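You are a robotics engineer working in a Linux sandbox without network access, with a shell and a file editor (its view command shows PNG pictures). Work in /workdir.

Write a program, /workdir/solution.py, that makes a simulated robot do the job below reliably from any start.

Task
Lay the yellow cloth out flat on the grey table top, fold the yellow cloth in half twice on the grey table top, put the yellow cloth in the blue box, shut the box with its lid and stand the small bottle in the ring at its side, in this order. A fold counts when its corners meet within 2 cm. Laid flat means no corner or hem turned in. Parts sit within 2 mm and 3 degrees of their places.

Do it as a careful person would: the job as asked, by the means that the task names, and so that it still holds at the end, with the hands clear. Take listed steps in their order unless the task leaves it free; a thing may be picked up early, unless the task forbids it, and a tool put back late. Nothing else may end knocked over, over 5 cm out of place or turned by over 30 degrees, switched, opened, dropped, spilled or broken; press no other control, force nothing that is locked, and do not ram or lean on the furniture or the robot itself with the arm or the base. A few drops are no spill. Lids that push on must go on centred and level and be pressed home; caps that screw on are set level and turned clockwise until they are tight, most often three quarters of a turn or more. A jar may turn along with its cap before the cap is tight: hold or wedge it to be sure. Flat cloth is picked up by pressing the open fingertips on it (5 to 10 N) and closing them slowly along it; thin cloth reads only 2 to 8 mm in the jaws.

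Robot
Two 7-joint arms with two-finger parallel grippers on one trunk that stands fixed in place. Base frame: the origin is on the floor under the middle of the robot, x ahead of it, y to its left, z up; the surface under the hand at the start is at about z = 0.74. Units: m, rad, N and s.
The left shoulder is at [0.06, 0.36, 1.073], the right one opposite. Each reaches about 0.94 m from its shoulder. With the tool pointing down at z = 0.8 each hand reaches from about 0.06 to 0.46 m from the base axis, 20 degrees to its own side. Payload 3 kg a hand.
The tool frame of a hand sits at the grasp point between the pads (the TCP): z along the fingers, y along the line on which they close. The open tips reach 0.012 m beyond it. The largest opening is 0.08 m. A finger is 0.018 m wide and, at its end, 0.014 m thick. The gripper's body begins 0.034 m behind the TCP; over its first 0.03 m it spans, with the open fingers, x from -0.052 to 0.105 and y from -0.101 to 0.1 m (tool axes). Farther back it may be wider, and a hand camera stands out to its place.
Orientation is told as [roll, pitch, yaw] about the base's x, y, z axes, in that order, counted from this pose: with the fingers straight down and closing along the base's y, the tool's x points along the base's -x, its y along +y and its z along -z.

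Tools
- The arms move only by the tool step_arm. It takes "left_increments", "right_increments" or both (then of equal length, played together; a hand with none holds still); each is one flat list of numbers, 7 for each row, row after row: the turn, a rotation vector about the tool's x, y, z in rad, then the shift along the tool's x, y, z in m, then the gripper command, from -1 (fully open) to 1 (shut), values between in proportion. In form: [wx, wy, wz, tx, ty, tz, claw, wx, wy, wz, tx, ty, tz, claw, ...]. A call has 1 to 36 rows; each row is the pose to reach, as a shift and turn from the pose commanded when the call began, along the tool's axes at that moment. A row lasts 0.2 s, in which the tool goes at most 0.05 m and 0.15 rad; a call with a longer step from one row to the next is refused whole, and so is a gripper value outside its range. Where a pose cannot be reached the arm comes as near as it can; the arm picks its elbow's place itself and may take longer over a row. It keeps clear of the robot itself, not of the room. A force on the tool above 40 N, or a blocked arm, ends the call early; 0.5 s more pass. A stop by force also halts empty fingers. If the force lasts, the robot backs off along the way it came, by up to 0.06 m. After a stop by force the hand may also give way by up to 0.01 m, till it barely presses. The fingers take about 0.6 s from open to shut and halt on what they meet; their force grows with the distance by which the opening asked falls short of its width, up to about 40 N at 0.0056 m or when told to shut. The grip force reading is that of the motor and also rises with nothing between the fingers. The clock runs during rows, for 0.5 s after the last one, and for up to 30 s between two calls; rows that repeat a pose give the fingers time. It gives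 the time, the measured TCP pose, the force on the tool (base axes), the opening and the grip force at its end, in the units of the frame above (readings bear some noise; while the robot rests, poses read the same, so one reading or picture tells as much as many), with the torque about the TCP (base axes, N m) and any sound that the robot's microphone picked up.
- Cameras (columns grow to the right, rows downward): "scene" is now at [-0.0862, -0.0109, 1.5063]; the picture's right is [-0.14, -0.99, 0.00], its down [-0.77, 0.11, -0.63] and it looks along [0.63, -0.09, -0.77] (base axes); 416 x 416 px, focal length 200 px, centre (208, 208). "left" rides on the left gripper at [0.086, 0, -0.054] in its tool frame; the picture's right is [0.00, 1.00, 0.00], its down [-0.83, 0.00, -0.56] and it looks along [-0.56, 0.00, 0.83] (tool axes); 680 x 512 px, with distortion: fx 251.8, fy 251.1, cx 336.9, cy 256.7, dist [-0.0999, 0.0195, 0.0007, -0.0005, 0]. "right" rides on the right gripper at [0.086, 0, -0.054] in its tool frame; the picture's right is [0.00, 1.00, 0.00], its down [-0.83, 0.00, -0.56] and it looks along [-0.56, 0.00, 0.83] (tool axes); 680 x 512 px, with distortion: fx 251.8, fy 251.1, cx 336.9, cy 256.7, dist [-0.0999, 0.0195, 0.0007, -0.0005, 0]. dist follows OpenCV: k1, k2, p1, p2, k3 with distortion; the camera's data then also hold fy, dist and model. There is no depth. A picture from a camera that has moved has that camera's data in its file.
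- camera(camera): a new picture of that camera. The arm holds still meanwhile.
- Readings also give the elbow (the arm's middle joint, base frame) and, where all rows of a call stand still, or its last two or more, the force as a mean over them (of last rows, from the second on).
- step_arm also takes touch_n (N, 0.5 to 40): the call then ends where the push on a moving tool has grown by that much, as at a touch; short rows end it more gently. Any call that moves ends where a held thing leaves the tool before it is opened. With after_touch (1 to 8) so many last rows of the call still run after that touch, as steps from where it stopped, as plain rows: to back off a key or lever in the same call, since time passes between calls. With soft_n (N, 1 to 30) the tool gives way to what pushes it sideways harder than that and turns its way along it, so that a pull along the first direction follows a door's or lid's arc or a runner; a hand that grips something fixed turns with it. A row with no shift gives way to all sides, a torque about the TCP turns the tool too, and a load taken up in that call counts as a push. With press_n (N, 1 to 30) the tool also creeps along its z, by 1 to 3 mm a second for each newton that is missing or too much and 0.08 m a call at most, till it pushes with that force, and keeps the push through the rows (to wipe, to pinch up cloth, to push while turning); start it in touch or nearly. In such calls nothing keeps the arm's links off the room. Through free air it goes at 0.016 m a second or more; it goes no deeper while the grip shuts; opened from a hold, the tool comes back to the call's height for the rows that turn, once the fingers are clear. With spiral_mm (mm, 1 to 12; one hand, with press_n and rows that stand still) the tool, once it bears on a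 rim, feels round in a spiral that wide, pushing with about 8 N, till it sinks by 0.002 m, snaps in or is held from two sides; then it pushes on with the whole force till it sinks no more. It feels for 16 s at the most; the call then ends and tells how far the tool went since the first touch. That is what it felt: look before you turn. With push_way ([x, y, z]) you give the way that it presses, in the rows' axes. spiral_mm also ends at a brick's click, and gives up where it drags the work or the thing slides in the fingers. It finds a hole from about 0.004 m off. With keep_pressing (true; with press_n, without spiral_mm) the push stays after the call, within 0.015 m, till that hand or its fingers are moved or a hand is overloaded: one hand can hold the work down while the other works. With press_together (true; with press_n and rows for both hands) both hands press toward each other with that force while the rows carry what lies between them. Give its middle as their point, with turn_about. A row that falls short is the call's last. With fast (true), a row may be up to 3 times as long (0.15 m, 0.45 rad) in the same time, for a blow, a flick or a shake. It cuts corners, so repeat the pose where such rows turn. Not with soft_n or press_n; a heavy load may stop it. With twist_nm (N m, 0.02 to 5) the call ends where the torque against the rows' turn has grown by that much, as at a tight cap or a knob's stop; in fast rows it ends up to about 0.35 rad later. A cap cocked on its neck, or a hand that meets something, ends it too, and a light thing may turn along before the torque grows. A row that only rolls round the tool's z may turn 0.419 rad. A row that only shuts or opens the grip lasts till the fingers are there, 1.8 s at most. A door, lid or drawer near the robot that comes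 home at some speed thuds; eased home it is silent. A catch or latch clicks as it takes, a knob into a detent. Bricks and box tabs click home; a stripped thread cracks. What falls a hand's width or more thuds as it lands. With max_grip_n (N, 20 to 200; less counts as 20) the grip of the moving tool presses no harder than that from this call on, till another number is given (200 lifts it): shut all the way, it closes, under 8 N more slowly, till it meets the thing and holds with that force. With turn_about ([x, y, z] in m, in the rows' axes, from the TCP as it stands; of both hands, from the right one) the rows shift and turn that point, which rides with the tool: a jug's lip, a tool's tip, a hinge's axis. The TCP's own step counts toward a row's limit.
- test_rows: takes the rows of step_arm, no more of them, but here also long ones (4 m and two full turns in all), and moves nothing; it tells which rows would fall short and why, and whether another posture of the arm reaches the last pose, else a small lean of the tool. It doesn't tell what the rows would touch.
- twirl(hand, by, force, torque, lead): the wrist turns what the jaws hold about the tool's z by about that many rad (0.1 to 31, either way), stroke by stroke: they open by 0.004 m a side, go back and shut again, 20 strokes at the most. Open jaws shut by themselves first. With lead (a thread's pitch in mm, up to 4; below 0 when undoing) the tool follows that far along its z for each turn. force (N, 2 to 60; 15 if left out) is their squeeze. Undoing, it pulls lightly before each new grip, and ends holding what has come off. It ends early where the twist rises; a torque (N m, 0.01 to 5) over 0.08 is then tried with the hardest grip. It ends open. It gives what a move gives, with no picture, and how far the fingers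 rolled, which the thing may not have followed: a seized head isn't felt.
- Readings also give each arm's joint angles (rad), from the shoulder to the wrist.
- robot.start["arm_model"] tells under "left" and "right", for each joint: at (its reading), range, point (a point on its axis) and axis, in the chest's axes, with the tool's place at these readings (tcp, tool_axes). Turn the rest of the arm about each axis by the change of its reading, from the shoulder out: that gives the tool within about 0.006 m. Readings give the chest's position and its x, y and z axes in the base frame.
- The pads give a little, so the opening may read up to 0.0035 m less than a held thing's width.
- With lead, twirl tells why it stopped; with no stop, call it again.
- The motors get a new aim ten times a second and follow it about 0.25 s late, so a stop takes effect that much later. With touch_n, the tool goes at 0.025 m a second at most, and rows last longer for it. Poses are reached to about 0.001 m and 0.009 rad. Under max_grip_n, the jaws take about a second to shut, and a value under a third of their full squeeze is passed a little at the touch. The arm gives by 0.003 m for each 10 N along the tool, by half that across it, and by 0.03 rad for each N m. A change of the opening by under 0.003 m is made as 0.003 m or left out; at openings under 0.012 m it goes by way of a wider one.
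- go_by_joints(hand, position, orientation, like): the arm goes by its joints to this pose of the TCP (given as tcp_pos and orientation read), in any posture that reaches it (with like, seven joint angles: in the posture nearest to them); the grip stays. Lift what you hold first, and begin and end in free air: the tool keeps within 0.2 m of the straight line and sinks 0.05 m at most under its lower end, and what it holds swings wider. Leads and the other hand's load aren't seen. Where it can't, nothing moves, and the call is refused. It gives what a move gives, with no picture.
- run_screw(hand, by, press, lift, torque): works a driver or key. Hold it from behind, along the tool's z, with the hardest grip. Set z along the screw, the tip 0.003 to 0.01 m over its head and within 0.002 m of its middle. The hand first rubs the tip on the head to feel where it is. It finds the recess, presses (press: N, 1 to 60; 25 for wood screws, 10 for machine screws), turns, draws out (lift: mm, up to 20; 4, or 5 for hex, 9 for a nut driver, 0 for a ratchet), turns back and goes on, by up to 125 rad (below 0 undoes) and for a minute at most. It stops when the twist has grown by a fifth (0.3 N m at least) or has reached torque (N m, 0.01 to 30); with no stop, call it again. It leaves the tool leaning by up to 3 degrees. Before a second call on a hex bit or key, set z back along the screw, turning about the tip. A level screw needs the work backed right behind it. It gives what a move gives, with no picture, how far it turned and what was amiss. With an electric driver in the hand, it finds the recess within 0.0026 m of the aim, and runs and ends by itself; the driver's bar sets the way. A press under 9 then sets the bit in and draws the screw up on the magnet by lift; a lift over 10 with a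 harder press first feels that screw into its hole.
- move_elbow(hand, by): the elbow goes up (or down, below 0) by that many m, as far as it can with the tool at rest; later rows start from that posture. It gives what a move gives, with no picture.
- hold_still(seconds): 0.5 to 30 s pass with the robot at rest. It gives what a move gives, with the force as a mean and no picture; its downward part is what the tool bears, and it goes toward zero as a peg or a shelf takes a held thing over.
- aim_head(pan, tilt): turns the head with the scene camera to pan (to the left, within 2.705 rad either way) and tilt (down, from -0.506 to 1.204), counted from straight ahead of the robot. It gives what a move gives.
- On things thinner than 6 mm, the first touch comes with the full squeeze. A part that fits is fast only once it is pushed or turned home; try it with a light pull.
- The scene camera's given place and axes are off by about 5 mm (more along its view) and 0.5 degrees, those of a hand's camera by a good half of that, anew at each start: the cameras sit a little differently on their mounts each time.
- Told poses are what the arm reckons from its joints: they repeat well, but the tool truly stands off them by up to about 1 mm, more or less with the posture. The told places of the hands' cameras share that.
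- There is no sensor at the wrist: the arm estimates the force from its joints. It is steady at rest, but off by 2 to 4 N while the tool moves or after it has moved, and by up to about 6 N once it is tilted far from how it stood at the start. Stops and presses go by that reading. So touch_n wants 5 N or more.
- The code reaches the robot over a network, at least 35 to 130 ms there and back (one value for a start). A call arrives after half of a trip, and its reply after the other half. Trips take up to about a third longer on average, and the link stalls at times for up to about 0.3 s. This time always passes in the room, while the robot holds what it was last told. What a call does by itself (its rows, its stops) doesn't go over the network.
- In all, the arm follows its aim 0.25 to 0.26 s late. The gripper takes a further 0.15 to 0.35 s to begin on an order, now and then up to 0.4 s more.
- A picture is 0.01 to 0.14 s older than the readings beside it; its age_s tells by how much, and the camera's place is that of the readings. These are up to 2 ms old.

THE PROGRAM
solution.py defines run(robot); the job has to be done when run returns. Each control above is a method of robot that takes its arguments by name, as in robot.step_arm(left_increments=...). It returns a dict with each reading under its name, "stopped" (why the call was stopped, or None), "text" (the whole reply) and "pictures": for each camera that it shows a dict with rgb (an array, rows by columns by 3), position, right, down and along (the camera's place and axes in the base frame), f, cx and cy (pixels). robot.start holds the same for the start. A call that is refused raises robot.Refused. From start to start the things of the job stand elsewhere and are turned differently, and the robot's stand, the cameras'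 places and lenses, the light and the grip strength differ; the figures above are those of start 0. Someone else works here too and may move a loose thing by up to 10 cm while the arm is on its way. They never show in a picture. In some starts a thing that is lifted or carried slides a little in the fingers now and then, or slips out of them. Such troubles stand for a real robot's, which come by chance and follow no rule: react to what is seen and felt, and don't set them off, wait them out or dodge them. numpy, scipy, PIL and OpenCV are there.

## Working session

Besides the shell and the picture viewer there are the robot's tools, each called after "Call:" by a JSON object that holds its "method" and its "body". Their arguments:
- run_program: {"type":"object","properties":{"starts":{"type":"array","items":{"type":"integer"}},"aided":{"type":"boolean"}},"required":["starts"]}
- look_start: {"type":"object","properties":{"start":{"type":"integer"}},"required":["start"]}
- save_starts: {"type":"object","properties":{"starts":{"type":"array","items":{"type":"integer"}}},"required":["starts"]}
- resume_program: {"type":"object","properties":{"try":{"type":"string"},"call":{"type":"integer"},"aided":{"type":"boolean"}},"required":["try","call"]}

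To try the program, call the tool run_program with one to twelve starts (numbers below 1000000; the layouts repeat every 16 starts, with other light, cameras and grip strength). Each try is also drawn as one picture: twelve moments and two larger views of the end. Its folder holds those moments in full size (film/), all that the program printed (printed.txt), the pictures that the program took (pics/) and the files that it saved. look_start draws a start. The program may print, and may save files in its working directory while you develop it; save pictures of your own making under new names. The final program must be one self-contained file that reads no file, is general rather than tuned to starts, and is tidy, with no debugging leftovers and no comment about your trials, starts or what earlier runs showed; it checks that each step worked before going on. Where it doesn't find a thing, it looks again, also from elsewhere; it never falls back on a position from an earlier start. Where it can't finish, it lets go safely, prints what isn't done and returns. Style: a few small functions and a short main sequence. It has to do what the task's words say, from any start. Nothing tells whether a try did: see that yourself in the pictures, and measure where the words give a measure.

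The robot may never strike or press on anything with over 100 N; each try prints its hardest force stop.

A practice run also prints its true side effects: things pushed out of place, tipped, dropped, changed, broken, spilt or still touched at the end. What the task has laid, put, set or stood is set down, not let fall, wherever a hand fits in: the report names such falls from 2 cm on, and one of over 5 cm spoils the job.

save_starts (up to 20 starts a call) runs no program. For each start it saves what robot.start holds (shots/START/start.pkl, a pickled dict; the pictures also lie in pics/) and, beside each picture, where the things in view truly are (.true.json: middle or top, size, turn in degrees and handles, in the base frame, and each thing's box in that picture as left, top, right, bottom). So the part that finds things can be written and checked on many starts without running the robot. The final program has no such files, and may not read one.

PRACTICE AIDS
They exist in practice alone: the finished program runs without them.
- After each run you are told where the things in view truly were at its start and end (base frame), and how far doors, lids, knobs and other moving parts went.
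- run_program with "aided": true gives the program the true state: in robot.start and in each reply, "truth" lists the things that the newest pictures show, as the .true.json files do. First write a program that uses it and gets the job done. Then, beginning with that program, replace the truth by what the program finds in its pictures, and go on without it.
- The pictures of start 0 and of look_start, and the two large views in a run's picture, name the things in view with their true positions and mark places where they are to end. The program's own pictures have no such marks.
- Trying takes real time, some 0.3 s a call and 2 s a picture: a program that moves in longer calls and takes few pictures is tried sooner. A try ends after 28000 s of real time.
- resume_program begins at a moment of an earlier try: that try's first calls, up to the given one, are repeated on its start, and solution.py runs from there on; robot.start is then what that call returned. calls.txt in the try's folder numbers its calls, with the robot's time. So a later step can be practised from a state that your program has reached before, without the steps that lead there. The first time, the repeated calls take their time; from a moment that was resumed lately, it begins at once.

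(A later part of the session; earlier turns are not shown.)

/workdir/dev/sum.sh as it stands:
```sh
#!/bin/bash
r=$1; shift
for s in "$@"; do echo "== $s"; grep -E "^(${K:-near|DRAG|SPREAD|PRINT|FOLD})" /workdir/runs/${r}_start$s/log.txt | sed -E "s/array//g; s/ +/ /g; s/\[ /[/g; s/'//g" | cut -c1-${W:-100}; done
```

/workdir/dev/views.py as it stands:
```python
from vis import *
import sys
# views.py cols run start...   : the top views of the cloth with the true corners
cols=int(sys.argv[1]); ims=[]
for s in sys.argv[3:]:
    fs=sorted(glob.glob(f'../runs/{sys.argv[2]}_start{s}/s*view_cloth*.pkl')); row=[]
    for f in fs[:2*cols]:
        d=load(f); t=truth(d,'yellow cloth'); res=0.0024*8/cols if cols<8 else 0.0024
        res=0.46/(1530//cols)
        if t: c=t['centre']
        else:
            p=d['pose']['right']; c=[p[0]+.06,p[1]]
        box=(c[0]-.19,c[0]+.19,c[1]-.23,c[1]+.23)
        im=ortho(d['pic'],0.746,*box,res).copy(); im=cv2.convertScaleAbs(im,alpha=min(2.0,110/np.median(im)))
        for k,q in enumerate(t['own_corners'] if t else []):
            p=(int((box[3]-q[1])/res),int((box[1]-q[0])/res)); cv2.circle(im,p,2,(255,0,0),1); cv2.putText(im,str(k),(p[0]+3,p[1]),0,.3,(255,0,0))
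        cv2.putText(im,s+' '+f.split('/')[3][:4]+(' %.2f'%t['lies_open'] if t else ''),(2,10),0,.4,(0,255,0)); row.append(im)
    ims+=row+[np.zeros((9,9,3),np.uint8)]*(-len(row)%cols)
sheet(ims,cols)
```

Call:
{"method": "run_program", "body": {"starts": [0,1,2,7], "aided": true}}

```text
start 0: the program ran to its end; ended at 1417 s after 617 calls; force stops 0; side effects: none; picture: runs/035_start0/film.png
truly, at the start (base frame, m): yellow cloth middle [0.488, -0.413, 0.758], its own corners [[0.465, -0.422, 0.743], [0.411, -0.499, 0.762], [0.557, -0.521, 0.744], [0.579, -0.337, 0.743]], 39% lying open; grey table top top [0.597, -0.203, 0.74], turned 90.0 degrees; cloth box top [0.375, -0.664, 0.744], turned -115.0 degrees; blue box middle [0.367, -0.68, 0.762], turned -115.0 degrees; blue lid middle [0.745, -0.683, 0.757], turned -16.0 degrees; small bottle middle [0.562, -0.783, 0.787], turned 96.0 degrees; folded orange t-shirt middle [0.449, -0.165, 0.771], turned -89.0 degrees; folded orange t-shirt middle [0.452, -0.16, 0.75], turned -91.0 degrees; orange t-shirt middle [0.474, 0.234, 0.766], its own corners (two of the hem, then the upper outer ends) [[0.492, 0.227, 0.741], [0.458, 0.285, 0.741], [0.436, 0.321, 0.745], [0.54, 0.161, 0.741]], the middle of its top edge [0.474, 0.349, 0.741], 24% lying open
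truly, at the end (base frame, m): yellow cloth middle [0.677, -0.013, 0.752], its own corners [[0.625, 0.017, 0.781], [0.691, -0.107, 0.742], [0.658, -0.184, 0.743], [0.692, 0.036, 0.742]], 40% lying open; grey table top top [0.597, -0.203, 0.74], turned 90.0 degrees; cloth box top [0.375, -0.664, 0.744], turned -115.0 degrees; blue box middle [0.367, -0.68, 0.762], turned -115.0 degrees; blue lid middle [0.745, -0.683, 0.757], turned -16.0 degrees; small bottle middle [0.562, -0.783, 0.787], turned 96.0 degrees; orange t-shirt middle [0.474, 0.234, 0.766], its own corners (two of the hem, then the upper outer ends) [[0.492, 0.227, 0.741], [0.458, 0.285, 0.741], [0.436, 0.321, 0.745], [0.54, 0.161, 0.741]], the middle of its top edge [0.474, 0.349, 0.741], 24% lying open; folded orange t-shirt middle [0.449, -0.165, 0.771], turned -89.0 degrees; folded orange t-shirt middle [0.452, -0.16, 0.75], turned -91.0 degrees
box_cloth: the pinch caught no cloth
box_cloth: the pinch caught no cloth
box_cloth: what was held left the fingers
box_cloth: what was held left the fingers
box_cloth: the pinch caught no cloth
box_cloth: the pinch did not take all layers of the edge
box_cloth: what was held left the fingers
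box_cloth: what was held left the fingers
box_cloth: the pinch caught no cloth
While letting go: what was held left the fingers
box_cloth: what was held left the fingers
box_cloth: the pinch did not take all layers of the edge
box_cloth: the pinch caught no cloth
box_cloth: what was held left the fingers
box_cloth: the pinch caught no cloth
box_cloth: the pinch caught no cloth
box_cloth: what was held left the fingers
box_cloth: the pinch caught no cloth
Not done: lay the cloth flat, fold it twice and put it in the box; shut the box; stand the bottle in the ring

start 1: the program ran to its end; ended at 1399 s after 615 calls; force stops 0; side effects: none; picture: runs/035_start1/film.png
truly, at the start (base frame, m): yellow cloth middle [0.488, -0.363, 0.758], its own corners [[0.465, -0.372, 0.743], [0.411, -0.449, 0.762], [0.557, -0.471, 0.744], [0.579, -0.287, 0.743]], 39% lying open; grey table top top [0.597, -0.153, 0.74], turned 90.0 degrees; cloth box top [0.382, -0.667, 0.744], turned -94.0 degrees; blue box middle [0.381, -0.685, 0.762], turned -94.0 degrees; blue lid middle [0.738, -0.51, 0.757], turned 63.0 degrees; small bottle middle [0.55, -0.825, 0.787], turned -90.0 degrees; folded orange t-shirt middle [0.449, -0.115, 0.771], turned -89.0 degrees; folded orange t-shirt middle [0.452, -0.11, 0.75], turned -91.0 degrees
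truly, at the end (base frame, m): yellow cloth middle [0.662, 0.002, 0.75], its own corners [[0.727, 0.032, 0.743], [0.61, 0.1, 0.744], [0.66, -0.061, 0.743], [0.655, -0.166, 0.751]], 50% lying open; grey table top top [0.597, -0.153, 0.74], turned 90.0 degrees; cloth box top [0.382, -0.667, 0.744], turned -94.0 degrees; blue box middle [0.381, -0.685, 0.762], turned -94.0 degrees; blue lid middle [0.738, -0.51, 0.757], turned 63.0 degrees; small bottle middle [0.55, -0.825, 0.787], turned -90.0 degrees; orange t-shirt middle [0.475, 0.284, 0.765], its own corners (two of the hem, then the upper outer ends) [[0.492, 0.276, 0.741], [0.458, 0.335, 0.741], [0.436, 0.371, 0.745], [0.557, 0.207, 0.741]], the middle of its top edge [0.474, 0.399, 0.741], 24% lying open; folded orange t-shirt middle [0.439, -0.114, 0.771], turned -87.0 degrees; folded orange t-shirt middle [0.443, -0.11, 0.75], turned -90.0 degrees
box_cloth: the pinch caught no cloth
box_cloth: the pinch caught no cloth
box_cloth: the pinch caught no cloth
box_cloth: what was held left the fingers
box_cloth: the pinch did not take all layers of the edge
box_cloth: what was held left the fingers
box_cloth: the pinch did not take all layers of the edge
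box_cloth: the pinch caught no cloth
box_cloth: what was held left the fingers
box_cloth: the pinch did not take all layers of the edge
box_cloth: what was held left the fingers
box_cloth: what was held left the fingers
box_cloth: the pinch did not take all layers of the edge
box_cloth: what was held left the fingers
box_cloth: the pinch caught no cloth
box_cloth: the pinch caught no cloth
box_cloth: what was held left the fingers
box_cloth: what was held left the fingers
box_cloth: what was held left the fingers
Not done: lay the cloth flat, fold it twice and put it in the box; shut the box; stand the bottle in the ring

start 2: the program ran to its end; ended at 1403 s after 577 calls; force stops 0; side effects: none; picture: runs/035_start2/film.png
truly, at the start (base frame, m): yellow cloth middle [0.575, -0.395, 0.758], its own corners [[0.554, -0.398, 0.743], [0.521, -0.511, 0.746], [0.656, -0.467, 0.744], [0.679, -0.354, 0.743]], 37% lying open; grey table top top [0.647, -0.153, 0.74], turned 90.0 degrees; cloth box top [0.423, -0.613, 0.744], turned -88.0 degrees; blue box middle [0.423, -0.631, 0.762], turned -88.0 degrees; blue lid middle [0.817, -0.675, 0.757], turned 21.0 degrees; small bottle middle [0.567, -0.757, 0.787], turned 131.0 degrees; folded orange t-shirt middle [0.499, -0.115, 0.771], turned -89.0 degrees; folded orange t-shirt middle [0.502, -0.11, 0.75], turned -91.0 degrees; orange t-shirt middle [0.524, 0.284, 0.766], its own corners (two of the hem, then the upper outer ends) [[0.542, 0.277, 0.741], [0.508, 0.335, 0.741], [0.486, 0.371, 0.745], [0.59, 0.211, 0.741]], the middle of its top edge [0.524, 0.399, 0.741], 24% lying open
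truly, at the end (base frame, m): yellow cloth middle [0.829, 0.025, 0.748], its own corners [[0.724, 0.009, 0.752], [0.907, 0.172, 0.743], [0.69, 0.037, 0.743], [0.882, -0.161, 0.748]], 54% lying open; grey table top top [0.647, -0.153, 0.74], turned 90.0 degrees; cloth box top [0.423, -0.613, 0.744], turned -88.0 degrees; blue box middle [0.423, -0.631, 0.762], turned -88.0 degrees; blue lid middle [0.817, -0.675, 0.757], turned 21.0 degrees; small bottle middle [0.567, -0.757, 0.787], turned 131.0 degrees; orange t-shirt middle [0.524, 0.284, 0.766], its own corners (two of the hem, then the upper outer ends) [[0.542, 0.277, 0.741], [0.508, 0.335, 0.741], [0.486, 0.371, 0.745], [0.59, 0.211, 0.741]], the middle of its top edge [0.524, 0.399, 0.741], 24% lying open; folded orange t-shirt middle [0.499, -0.115, 0.771], turned -89.0 degrees; folded orange t-shirt middle [0.502, -0.11, 0.75], turned -91.0 degrees
box_cloth: what was held left the fingers
box_cloth: what was held left the fingers
box_cloth: what was held left the fingers
box_cloth: the pinch caught no cloth
box_cloth: the pinch caught no cloth
box_cloth: what was held left the fingers
box_cloth: the pinch caught no cloth
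box_cloth: the pinch caught no cloth
box_cloth: what was held left the fingers
box_cloth: the pinch caught no cloth
box_cloth: the pinch caught no cloth
box_cloth: what was held left the fingers
box_cloth: the pinch caught no cloth
box_cloth: what was held left the fingers
box_cloth: the pinch caught no cloth
box_cloth: the pinch caught no cloth
box_cloth: what was held left the fingers
box_cloth: the pinch caught no cloth
box_cloth: what was held left the fingers
box_cloth: what was held left the fingers
box_cloth: the pinch caught no cloth
box_cloth: what was held left the fingers
box_cloth: what was held left the fingers
box_cloth: what was held left the fingers
box_cloth: the pinch caught no cloth
box_cloth: the pinch caught no cloth
box_cloth: what was held left the fingers
Not done: lay the cloth flat, fold it twice and put it in the box; shut the box; stand the bottle in the ring

start 7: the program ran to its end; ended at 1400 s after 590 calls; force stops 0; side effects: none; picture: runs/035_start7/film.png
truly, at the start (base frame, m): yellow cloth middle [0.542, -0.427, 0.755], its own corners [[0.513, -0.442, 0.743], [0.546, -0.55, 0.745], [0.654, -0.518, 0.743], [0.613, -0.342, 0.743]], 46% lying open; grey table top top [0.597, -0.203, 0.74], turned 90.0 degrees; cloth box top [0.365, -0.699, 0.744], turned -85.0 degrees; blue box middle [0.367, -0.717, 0.762], turned -85.0 degrees; blue lid middle [0.641, -0.644, 0.757], turned -12.0 degrees; small bottle middle [0.575, -0.817, 0.787], turned 84.0 degrees; folded orange t-shirt middle [0.449, -0.165, 0.771], turned -89.0 degrees; folded orange t-shirt middle [0.452, -0.16, 0.75], turned -91.0 degrees; orange t-shirt middle [0.474, 0.234, 0.766], its own corners (two of the hem, then the upper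 outer ends) [[0.492, 0.227, 0.741], [0.458, 0.285, 0.741], [0.436, 0.321, 0.745], [0.54, 0.161, 0.741]], the middle of its top edge [0.474, 0.349, 0.741], 24% lying open
truly, at the end (base frame, m): yellow cloth middle [0.699, -0.017, 0.753], its own corners [[0.723, -0.162, 0.743], [0.705, 0.086, 0.743], [0.609, 0.06, 0.743], [0.652, -0.122, 0.743]], 35% lying open; grey table top top [0.597, -0.203, 0.74], turned 90.0 degrees; cloth box top [0.365, -0.699, 0.744], turned -85.0 degrees; blue box middle [0.367, -0.717, 0.762], turned -85.0 degrees; blue lid middle [0.641, -0.644, 0.757], turned -12.0 degrees; small bottle middle [0.575, -0.817, 0.787], turned 84.0 degrees; orange t-shirt middle [0.474, 0.234, 0.766], its own corners (two of the hem, then the upper outer ends) [[0.492, 0.227, 0.741], [0.458, 0.285, 0.741], [0.436, 0.321, 0.745], [0.54, 0.161, 0.741]], the middle of its top edge [0.474, 0.349, 0.741], 24% lying open; folded orange t-shirt middle [0.421, -0.166, 0.771], turned -86.0 degrees; folded orange t-shirt middle [0.43, -0.162, 0.75], turned -89.0 degrees
box_cloth: what was held left the fingers
box_cloth: the pinch caught no cloth
box_cloth: the pinch caught no cloth
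box_cloth: the pinch caught no cloth
box_cloth: the pinch caught no cloth
box_cloth: the pinch caught no cloth
box_cloth: what was held left the fingers
box_cloth: the pinch did not take all layers of the edge
box_cloth: the pinch did not take all layers of the edge
box_cloth: what was held left the fingers
box_cloth: what was held left the fingers
box_cloth: what was held left the fingers
box_cloth: what was held left the fingers
box_cloth: what was held left the fingers
box_cloth: the pinch caught no cloth
box_cloth: the pinch caught no cloth
box_cloth: the pinch caught no cloth
box_cloth: what was held left the fingers
box_cloth: what was held left the fingers
box_cloth: what was held left the fingers
box_cloth: what was held left the fingers
box_cloth: what was held left the fingers
Not done: lay the cloth flat, fold it twice and put it in the box; shut the box; stand the bottle in the ring
```

```bash
cd /workdir; K='near|EDGE|DRAG|SPREAD|PRINT|FOLD|ROUND' dev/sum.sh 035 7 | head -90
```

```text
== 7
near 0.5680000000000001
ROUND 0 28.2
EDGE inf False False
DRAG right 1 0.29 [0.5984 -0.3309 0.756 -0.4592 0. -0. ] 1.1116252309383508
ROUND 0 65.8
EDGE 3.63 True True
PRINT box_cloth: what was held left the fingers
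ROUND 0 95.4
EDGE 2.24 True True
PRINT box_cloth: the pinch caught no cloth
ROUND 0 124.9
EDGE 2.08 True True
PRINT box_cloth: the pinch caught no cloth
ROUND 0 157.9
EDGE 2.26 True True
PRINT box_cloth: the pinch caught no cloth
ROUND 0 184.8
EDGE 2.21 True True
PRINT box_cloth: the pinch caught no cloth
ROUND 0 215.9
EDGE 2.5 True True
PRINT box_cloth: the pinch caught no cloth
ROUND 0 249.6
EDGE inf False True
PRINT box_cloth: what was held left the fingers
ROUND 0 279.3
EDGE 2.22 False True
SPREAD 1 True 0.223 0.237
ROUND 0 318.0
EDGE 0.83 True True
SPREAD 1 True 0.245 0.245
ROUND 0 359.4
FOLD {left: ([0.5963, 0.1353]), right: ([0.5913, -0.1377])} {left: ([0.7583, 0.1363]), right: ([0.76
ROUND 1 385.2
PRINT box_cloth: the pinch did not take all layers of the edge
ROUND 2 417.6
PRINT box_cloth: the pinch did not take all layers of the edge
ROUND 2 453.6
EDGE 1.14 True False
DRAG right 1 0.334 [0.737 -0.139 0.756 0.7915 0. -0. ] -0.7793268722782531
ROUND 0 498.6
EDGE 3.27 True False
PRINT box_cloth: what was held left the fingers
ROUND 0 530.2
EDGE 3.02 False False
PRINT box_cloth: what was held left the fingers
ROUND 0 562.9
EDGE 2.9 False False
PRINT box_cloth: what was held left the fingers
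ROUND 0 594.8
EDGE 3.3 False False
PRINT box_cloth: what was held left the fingers
ROUND 0 629.1
EDGE 3.0 False False
PRINT box_cloth: what was held left the fingers
ROUND 0 661.8
EDGE 3.0 True True
PRINT box_cloth: the pinch caught no cloth
ROUND 0 691.5
EDGE 2.93 True True
PRINT box_cloth: the pinch caught no cloth
ROUND 0 720.3
EDGE 2.94 True True
PRINT box_cloth: the pinch caught no cloth
ROUND 0 751.9
EDGE 3.52 True False
SPREAD 1 False 0.237 0.278
ROUND 0 789.5
EDGE 2.95 True False
PRINT box_cloth: what was held left the fingers
ROUND 0 820.7
EDGE 3.05 True False
PRINT box_cloth: what was held left the fingers
ROUND 0 853.0
EDGE 2.98 True False
DRAG right 1 0.34 [0.6208 -0.0493 0.756 1.3702 0. -0. ] 2.9410219926107453
ROUND 0 892.7
EDGE 3.17 True True
SPREAD 1 True 0.225 0.244
ROUND 0 931.4
EDGE 0.41 True True
SPREAD 1 True 0.246 0.246
ROUND 0 970.2
PRINT box_cloth: what was held left the fingers
ROUND 1 998.7
FOLD {left: ([0.5793, 0.1259]), right: ([0.5813, -0.1361])} {left: ([0.7603, 0.1199]), right: ([0.74
ROUND 1 1029.1
EDGE 0.67 True False
PRINT box_cloth: what was held left the fingers
```

```bash
cd /workdir && grep -n -B9 "PRINT" runs/035_start7/log.txt | sed -E 's/ E=\[[^]]*\] q=\[[^]]*\]//g; s/ +/ /g' | cut -c1-230 | head -60
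```

```text
37- shot 10 right box_cloth-view_cloth [[0.658, -0.038, 0.743], [0.655, -0.2, 0.746], [0.791, -0.031, 0.751], [0.645, 0.137, 0.743]] 0.59
38-ROUND 0 65.8
39-measures [0.2501 0.2791] [0.1157 0.0086 0.037 0.03 ] 0.0449 813 658
40-EDGE 3.63 True True
41-t=71.5 pinch L [ 0.621 0.114 0.82 -1.644 0. 0.002] F=[-0.5, 0.3, 2.3] w=0.0301 gf=0 R [ 0.593 -0.137 0.819 1.494 -0.002 0. ] F=[-1.1, 1.1, -1.2] w=0.0301 gf=0 
42-t=75.5 pinch L [ 0.621 0.113 0.762 -1.644 -0. -0.003] F=[-0.6, 0.9, 5.2] w=0.0299 gf=0 R [ 0.593 -0.136 0.76 1.494 -0. 0. ] F=[-1.2, 0.1, 1.6] w=0.0301 gf=0 
43-t=77.5 pinch L [ 0.622 0.113 0.76 -1.644 -0.003 -0.007] F=[-0.8, 1.3, 9.3] w=0.0299 gf=0 R [ 0.594 -0.136 0.756 1.494 0. 0.002] F=[-1.5, 1.5, 8.4] w=0.0297 gf=0 
44-t=84.3 pinch L [ 0.622 0.113 0.759 -1.644 -0.007 -0.006] F=[0.1, 1.8, 8.7] w=0.0074 gf=4 R [ 0.594 -0.136 0.756 1.494 0.004 -0.009] F=[-1.7, -1.8, 9.1] w=0.0076 gf=3 
45-t=85.3 pinch L [ 0.62 0.114 0.77 -1.644 0.002 -0.004] F=[0.1, -0.8, 0.2] w=0.0 gf=11 R [ 0.593 -0.137 0.767 1.496 0.004 -0.001] F=[-2.2, -0.7, -0.1] w=0.0 gf=18 STOP stopped in row 1 (right hand): the held thing left the tool; 
46:PRINT box_cloth: what was held left the fingers
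--
52- shot 11 right box_cloth-view_cloth [[0.658, -0.038, 0.743], [0.659, -0.201, 0.746], [0.797, -0.03, 0.751], [0.65, 0.136, 0.744]] 0.61
53-ROUND 0 95.4
54-measures [0.2549 0.2748] [0.1133 0.0104 0.0291 0.0276] 0.0461 1107 863
55-EDGE 2.24 True True
56-t=99.6 pinch L [ 0.626 0.118 0.819 -1.735 0.001 0.005] F=[-0.2, 1.1, 2.0] w=0.0301 gf=0 R [ 0.582 -0.129 0.82 1.408 0. 0.002] F=[-0.9, -0.5, -0.5] w=0.0301 gf=0 
57-t=103.2 pinch L [ 0.625 0.116 0.761 -1.733 -0.001 -0.004] F=[0.4, 1.1, 4.8] w=0.0301 gf=0 R [ 0.582 -0.128 0.76 1.408 0. 0.002] F=[-2.0, 0.9, 1.3] w=0.0301 gf=0 
58-t=105.2 pinch L [ 0.625 0.116 0.76 -1.733 -0.001 -0.007] F=[-0.5, 1.5, 7.7] w=0.0299 gf=0 R [ 0.583 -0.128 0.757 1.408 0.002 0.002] F=[-1.7, -1.3, 9.0] w=0.0301 gf=0 
59-t=112.1 pinch L [ 0.626 0.116 0.759 -1.74 -0.006 -0.006] F=[0.7, 0.1, 8.9] w=0.0085 gf=3 R [ 0.583 -0.127 0.756 1.405 0.002 -0.007] F=[-1.6, -1.4, 9.2] w=0.0034 gf=25 
60-t=113.5 pinch L [ 0.625 0.116 0.771 -1.74 0.005 -0.003] F=[0.5, 0.6, 0.2] w=0.0 gf=6 R [ 0.582 -0.128 0.768 1.403 -0.001 -0.004] F=[-1.1, -0.5, -2.1] w=0.0034 gf=25 
61:PRINT box_cloth: the pinch caught no cloth
--
68- shot 12 right box_cloth-view_cloth [[0.66, -0.035, 0.743], [0.641, -0.198, 0.746], [0.804, -0.029, 0.745], [0.651, 0.137, 0.744]] 0.62
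69-ROUND 0 124.9
70-measures [0.2539 0.2744] [0.1206 0.0123 0.0198 0.0274] 0.0466 1016 806
71-EDGE 2.08 True True
72-t=131.4 pinch L [ 0.629 0.119 0.821 -1.8 -0.001 -0.005] F=[-0.4, -0.3, 0.3] w=0.0297 gf=0 R [ 0.579 -0.13 0.82 1.344 0.005 -0.001] F=[0.9, 0.5, -0.9] w=0.0301 gf=0 
73-t=135.2 pinch L [ 0.626 0.118 0.761 -1.798 -0.001 -0.005] F=[0.3, 0.2, 5.2] w=0.0297 gf=0 R [ 0.578 -0.132 0.76 1.342 -0. 0. ] F=[0.3, 0.5, 1.5] w=0.0299 gf=0 
74-t=137.2 pinch L [ 0.627 0.118 0.76 -1.798 0.003 -0.005] F=[-0.6, 1.6, 8.5] w=0.0295 gf=0 R [ 0.579 -0.131 0.757 1.344 0.004 -0.001] F=[-1.3, -1.1, 8.3] w=0.0301 gf=1 
75-t=145.1 pinch L [ 0.628 0.118 0.76 -1.797 -0.001 -0.004] F=[-0.1, 0.6, 8.9] w=0.0025 gf=3 R [ 0.58 -0.131 0.757 1.339 0.005 -0.001] F=[-2.6, -0.2, 9.1] w=0.0076 gf=3 
76-t=146.4 pinch L [ 0.626 0.118 0.771 -1.798 -0.001 0.005] F=[1.7, 0.2, -0.7] w=0.0 gf=20 R [ 0.578 -0.131 0.768 1.339 -0.002 0. ] F=[-1.2, 0.0, -3.4] w=0.004 gf=25 
77:PRINT box_cloth: the pinch caught no cloth
--
85-ROUND 0 157.9
86-measures [0.2758 0.254 ] [0.1286 0.0089 0.005 0.0281] 0.0493 491 332
87-EDGE 2.26 True True
88-t=162.5 pinch L [ 0.622 0.118 0.82 -1.77 -0.005 0.003] F=[-0.3, 0.1, 1.6] w=0.0299 gf=0 R [ 0.572 -0.134 0.819 1.375 0. 0.002] F=[-0.8, 0.3, -0.4] w=0.0301 gf=0 
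89-t=166.3 pinch L [ 0.623 0.118 0.764 -1.768 0.004 0.001] F=[0.2, 0.0, 1.4] w=0.0299 gf=0 R [ 0.575 -0.132 0.767 1.374 0. 0.002] F=[-1.3, 0.5, -0.1] w=0.0299 gf=0 STOP stopped in row 15 (right hand): the force on the tool changed
90-t=168.4 pinch L [ 0.624 0.117 0.76 -1.768 0.001 -0.003] F=[0.2, 0.1, 7.1] w=0.0299 gf=0 R [ 0.574 -0.131 0.757 1.375 0.002 -0. ] F=[0.1, -0.5, 5.8] w=0.0301 gf=0 
91-t=170.5 pinch L [ 0.624 0.117 0.761 -1.77 -0.001 -0.007] F=[0.9, -0.7, 4.2] w=0.0081 gf=2 R [ 0.574 -0.131 0.757 1.372 0.002 -0.007] F=[0.0, 0.3, 0.6] w=0.0135 gf=0 STOP stopped in row 2 (left hand): the held thing left the too
92-t=172.3 pinch L [ 0.625 0.117 0.76 -1.768 -0.007 -0.008] F=[0.6, 1.8, 9.1] w=0.0 gf=20 R [ 0.575 -0.131 0.757 1.372 0.005 -0.012] F=[-2.6, -0.4, 9.1] w=0.0043 gf=25 
93-t=173.3 pinch L [ 0.624 0.117 0.771 -1.77 -0.005 -0.002] F=[0.4, 0.0, 0.6] w=0.0 gf=20 R [ 0.573 -0.131 0.768 1.374 0.004 -0.006] F=[-0.6, 0.4, -1.2] w=0.0038 gf=25 
94:PRINT box_cloth: the pinch caught no cloth
--
101- shot 14 right box_cloth-view_cloth [[0.66, -0.035, 0.743], [0.606, -0.199, 0.746], [0.81, -0.018, 0.743], [0.644, 0.138, 0.743]] 0.66
102-ROUND 0 184.8
103-measures [0.2758 0.2558] [0.1308 0.0106 0.0039 0.0282] 0.0491 369 230
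104-EDGE 2.21 True True
105-t=189.1 pinch L [ 0.622 0.12 0.821 -1.805 -0. 0. ] F=[-0.5, 0.0, 2.2] w=0.0301 gf=0 R [ 0.569 -0.131 0.821 1.342 -0.002 0.003] F=[-1.6, 0.4, 0.4] w=0.0301 gf=0 
106-t=193.1 pinch L [ 0.621 0.121 0.764 -1.803 -0. 0. ] F=[-0.9, 0.5, 2.2] w=0.0301 gf=0 R [ 0.57 -0.131 0.768 1.342 0.004 0.004] F=[-0.1, 0.4, -0.3] w=0.0301 gf=0 STOP stopped in row 16 (right hand): the force on the tool changed
107-t=195.1 pinch L [ 0.622 0.12 0.76 -1.803 -0.003 -0.003] F=[-1.2, 0.7, 7.9] w=0.0299 gf=0 R [ 0.569 -0.131 0.757 1.342 0.006 0.002] F=[-2.1, -1.1, 6.9] w=0.0301 gf=0 
108-t=201.9 pinch L [ 0.623 0.12 0.76 -1.803 -0.005 -0.006] F=[-0.3, -0.5, 9.0] w=0.0 gf=1 R [ 0.569 -0.13 0.757 1.337 0.005 -0.008] F=[-2.5, -0.1, 9.4] w=0.0088 gf=4 
109-t=203.2 pinch L [ 0.622 0.121 0.77 -1.803 -0. -0.002] F=[0.6, 0.9, 2.0] w=0.0 gf=0 R [ 0.568 -0.131 0.768 1.337 0.004 -0.004] F=[-0.3, 0.1, -1.6] w=0.0032 gf=18 
110:PRINT box_cloth: the pinch caught no cloth
--
117- shot 15 right box_cloth-view_cloth [[0.66, -0.035, 0.743], [0.599, -0.2, 0.746], [0.807, -0.019, 0.743], [0.641, 0.14, 0.743]] 0.66
118-ROUND 0 215.9
119-measures [0.2774 0.257 ] [0.1327 0.0123 0.0043 0.0262] 0.0493 410 280
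120-EDGE 2.5 True True
121-t=220.0 pinch L [ 0.619 0.12 0.821 -1.735 0.004 -0.003] F=[-1.8, 0.4, 1.9] w=0.0301 gf=0 R [ 0.57 -0.14 0.82 1.403 0.002 0.002] F=[-1.6, 1.7, -0.3] w=0.0295 gf=0 
```

```bash
cd /workdir && cat dev/pinches.py dev/pinchpics.py dev/vis.py; ls runs | tr '\n' ' '; ls runs/035_start7 | head -20
```

```text
import sys,re
for run in sys.argv[1:]:
    L=open(f'/workdir/runs/{run}/log.txt').read().split('\n'); print('==',run)
    rows=[]
    for l in L+['']:
        if re.match(r't=\S+ pinch ',l): rows.append(l)
        elif rows:
            if len(rows)>=4:
                out=[]
                for r in rows[-4:]:
                    t=float(r.split()[0][2:])
                    out.append((t,re.findall(r'([LR]) \[ ?(\S+) +(\S+) +(\S+) +(\S+).*?F=\[.*?, .*?, (.*?)\] w=(\S+) gf=(\S+)',r),'STOP' in r))
                s='t=%.0f dt=%.1f'%(out[-1][0],out[-2][0]-out[-3][0])
                for k in range(len(out[-1][1])):
                    a,b,c=out[-3][1][k],out[-2][1][k],out[-1][1][k]
                    s+=f' | {a[0]} ({a[1]},{a[2]}) z={a[3]} Fz={a[5]} shut z={b[3]} w={b[6]} gf={b[7]} up w={c[6]} gf={c[7]}'
                print(s,'STOP' if any(o[2] for o in out) else '', l[:40] if l.startswith('PRINT') else '')
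            rows=[]
from vis import *
import sys,re
# pinchpics.py all|bad run_start... : where the fingers stood
ims=[]; tot=bad=slow=0
for run in sys.argv[2:]:
    L=open(f'../runs/{run}/log.txt').read().split('\n'); rows=[]; shot=None
    for i,l in enumerate(L+['']):
        m=re.match(r'  shot (\d+) .*view_cloth',l)
        if m: shot=glob.glob(f'../runs/{run}/s{int(m[1]):03d}*.pkl')[0]
        if re.match(r't=\S+ pinch ',l): rows.append(l); continue
        if len(rows)>=4 and shot:
            P=lambda r: re.findall(r'([LR]) \[ ?(\S+) +(\S+) +(\S+) +(\S+).*?F=\[.*?\] w=(\S+) gf=(\S+)',r)
            k0=max(k for k,r in enumerate(rows) if float(P(r)[0][5])>0.025)
            later=[r for r in L[i:i+4] if 'left the tool' in r]
            for a,c in zip(P(rows[k0]),P(rows[-1])):
                x,y,z,yaw,gap=map(float,a[1:6]); w=float(c[5]); ok=0.002<w<0.02 and not later; tot+=1; bad+=not ok; slow+=float(c[6])<12
                if ok and sys.argv[1]=='bad': continue
                res=0.0008; box=(x-.07,x+.07,y-.07,y+.07); d=load(shot)
                im=ortho(d['pic'],0.746,*box,res).copy(); im=cv2.convertScaleAbs(im,alpha=min(2.0,110/np.median(d['pic']['rgb'])))
                px=lambda q:(int((box[3]-q[1])/res),int((box[1]-q[0])/res))
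                u=np.array([np.cos(yaw),np.sin(yaw)]); v=np.array([-u[1],u[0]])
                for s in(-1,1): cv2.polylines(im,[np.array([px([x,y]+s*v*(gap/2+e)+u*f) for e,f in((0,-.009),(0,.009),(.014,.009),(.014,-.009))])],True,(0,160,0) if ok else (255,0,0),1)
                t=truth(d,'yellow cloth')
                for q in (t['own_corners'] if t else []): cv2.circle(im,px(q),2,(0,0,255),1)
                cv2.putText(im,run.replace('_start',' ')+' '+rows[-1].split()[0]+a[0],(1,10),0,.35,(0,255,255)); cv2.putText(im,'z%.0f w%.1f f%s'%(z*1000-700,w*1000,c[6]),(1,170),0,.4,(0,255,255)); ims.append(im)
        rows=[]
print(tot,'pinches',bad,'bad',slow,'weak')
if ims: sheet(ims,8)
import numpy as np, cv2, pickle, glob, json

def project(pic, pts):
    d = np.asarray(pts, float) - pic["position"]
    z = d @ pic["along"]
    zz = np.maximum(z, 1e-3)
    x, y = d @ pic["right"] / zz, d @ pic["down"] / zz
    r2 = x * x + y * y
    if "dist" in pic:
        k1, k2, p1, p2, k3 = pic["dist"]
        s = 1 + r2 * (k1 + r2 * (k2 + r2 * k3))
        x, y = x * s + 2 * p1 * x * y + p2 * (r2 + 2 * x * x), y * s + p1 * (r2 + 2 * y * y) + 2 * p2 * x * y
    uv = np.stack([pic["f"] * x + pic["cx"], pic.get("fy", pic["f"]) * y + pic["cy"]], -1)
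    uv[(z < 0.005) | (r2 > 4.5)] = -1e4
    return uv

def ortho(pic, z, x0, x1, y0, y1, res=0.001, img=None):
    xs = np.arange(x1, x0, -res); ys = np.arange(y1, y0, -res)
    X, Y = np.meshgrid(xs, ys, indexing="ij")
    uv = project(pic, np.stack([X, Y, np.full_like(X, z)], -1)).astype(np.float32)
    return cv2.remap(pic["rgb"] if img is None else img, uv[..., 0], uv[..., 1], cv2.INTER_LINEAR)

def load(f):
    return pickle.load(open(f, "rb"))

def truth(d, name):
    tr = d["truth"]
    if tr is None: return None
    tr = tr["things"] if isinstance(tr, dict) else tr
    return next((t for t in tr if t["name"] == name), None)

def sheet(ims, cols, out="/tmp/m.png"):
    h = max(i.shape[0] for i in ims); w = max(i.shape[1] for i in ims)
    rows = (len(ims) + cols - 1) // cols
    W = np.zeros((rows * h, cols * w, 3), np.uint8)
    for k, i in enumerate(ims):
        if i.ndim == 2: i = np.dstack([i] * 3)
        W[k // cols * h:k // cols * h + i.shape[0], k % cols * w:k % cols * w + i.shape[1]] = i
    cv2.imwrite(out, W[..., ::-1])

def tops(files, box=(0.55, 0.95, -0.35, 0.35), res=0.0018, cols=4):
    ims = []
    for f in files:
        d = load(f)
        im = ortho(d["pic"], 0.744, *box, res).copy()
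        t = truth(d, "yellow cloth")
        if t:
            for k, c in enumerate(t["own_corners"]):
                p = (int((box[3] - c[1]) / res), int((box[1] - c[0]) / res))
                cv2.circle(im, p, 3, (255, 0, 0), 1); cv2.putText(im, str(k), (p[0] + 4, p[1]), 0, 0.35, (255, 0, 0))
        cv2.putText(im, f.replace("/workdir/", "").replace("../", "").replace("runs/", "")[:-4] + (" %.2f" % t["lies_open"] if t else ""), (2, 10), 0, 0.36, (0, 255, 0))
        ims.append(im)
    sheet(ims, cols)

def side_view(d, c=(0.52, 0.0), z0=1.30, z1=0.86, w=0.12, res=0.0012, mark=True):
    pic = d["pic"]; c = np.array(c)
    v = c - pic["position"][:2]; v /= np.linalg.norm(v); r = np.array([v[1], -v[0]])
    Z, U = np.meshgrid(np.arange(z0, z1, -res), np.arange(-w, w, res), indexing="ij")
    uv = project(pic, np.stack([c[0] + U * r[0], c[1] + U * r[1], Z], -1)).astype(np.float32)
    im = cv2.remap(pic["rgb"], uv[..., 0], uv[..., 1], cv2.INTER_LINEAR)
    t = truth(d, "yellow cloth")
    if t and mark:
        for k, p in enumerate(t["own_corners"]):
            q = np.array(p) - pic["position"]; q = pic["position"] + q * ((c - pic["position"][:2]) @ v) / (q[:2] @ v)
            px = (int(((q[:2] - c) @ r + w) / res), int((z0 - q[2]) / res))
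            cv2.circle(im, px, 3, (255, 0, 0), 1); cv2.putText(im, str(k), (px[0] + 4, px[1]), 0, 0.35, (255, 0, 0))
    return im
002_start0 003_start0 003_start14 003_start5 003_start6 004_start14 005_start0 005_start14 005_start5 005_start8 006_start5 007_start5 008_start5 009_start0 009_start1 009_start11 009_start8 010_start1 010_start10 010_start11 010_start13 010_start2 010_start3 010_start4 010_start8 011_start1 011_start11 011_start2 011_start3 011_start4 011_start8 012_start8 013_start8 014_start0 014_start13 014_start14 014_start2 014_start5 014_start7 015_start0 015_start13 015_start14 015_start2 015_start5 015_start7 016_start7 017_start7 018_start7 019_start7 020_start7 021_start7 022_start7 023_start7 024_start7 025_start7 026_start7 027_start7 028_start7 029_start7 030_start7 031_start13 032_start13 033_start5 034_start5 035_start0 035_start1 035_start2 035_start7 calls.txt
film
film.png
log.txt
pics
printed.txt
s001_left_survey-search.pkl
s002_right_find_box-search.pkl
s003_right_find_box-measure_box.pkl
s004_right_find_box-measure_box.pkl
s005_right_find_box-measure_box.pkl
s006_right_survey-search.pkl
s007_right_box_cloth-view_cloth.pkl
s008_left_drag_out-hanging_length.pkl
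s009_left_box_cloth-view_cloth.pkl
s010_right_box_cloth-view_cloth.pkl
s011_right_box_cloth-view_cloth.pkl
s012_right_box_cloth-view_cloth.pkl
s013_right_box_cloth-view_cloth.pkl
s014_right_box_cloth-view_cloth.pkl
```

```bash
cd /workdir/dev && python views.py 8 035 7 && echo ok
```

```text
ok
```

View /tmp/m.png

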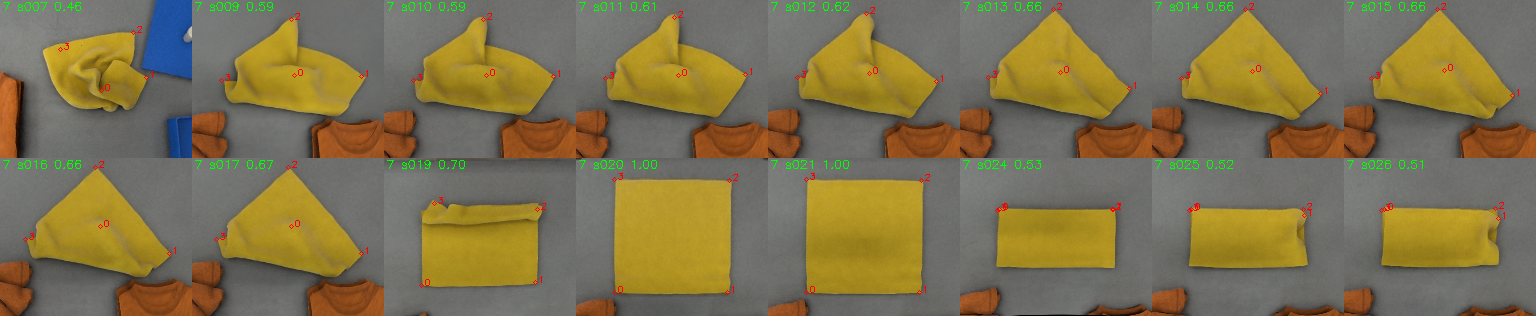

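```bash
cd /workdir/dev && python pinchpics.py all 035_start7 && cp /tmp/m.png /tmp/m2.png; python pinchpics.py bad 015_start{0,13,14,2,5,7}; python pinchpics.py bad 035_start{0,1,2,7}
```

```text
68 pinches 24 bad 18 weak
79 pinches 22 bad 24 weak
252 pinches 87 bad 67 weak
```

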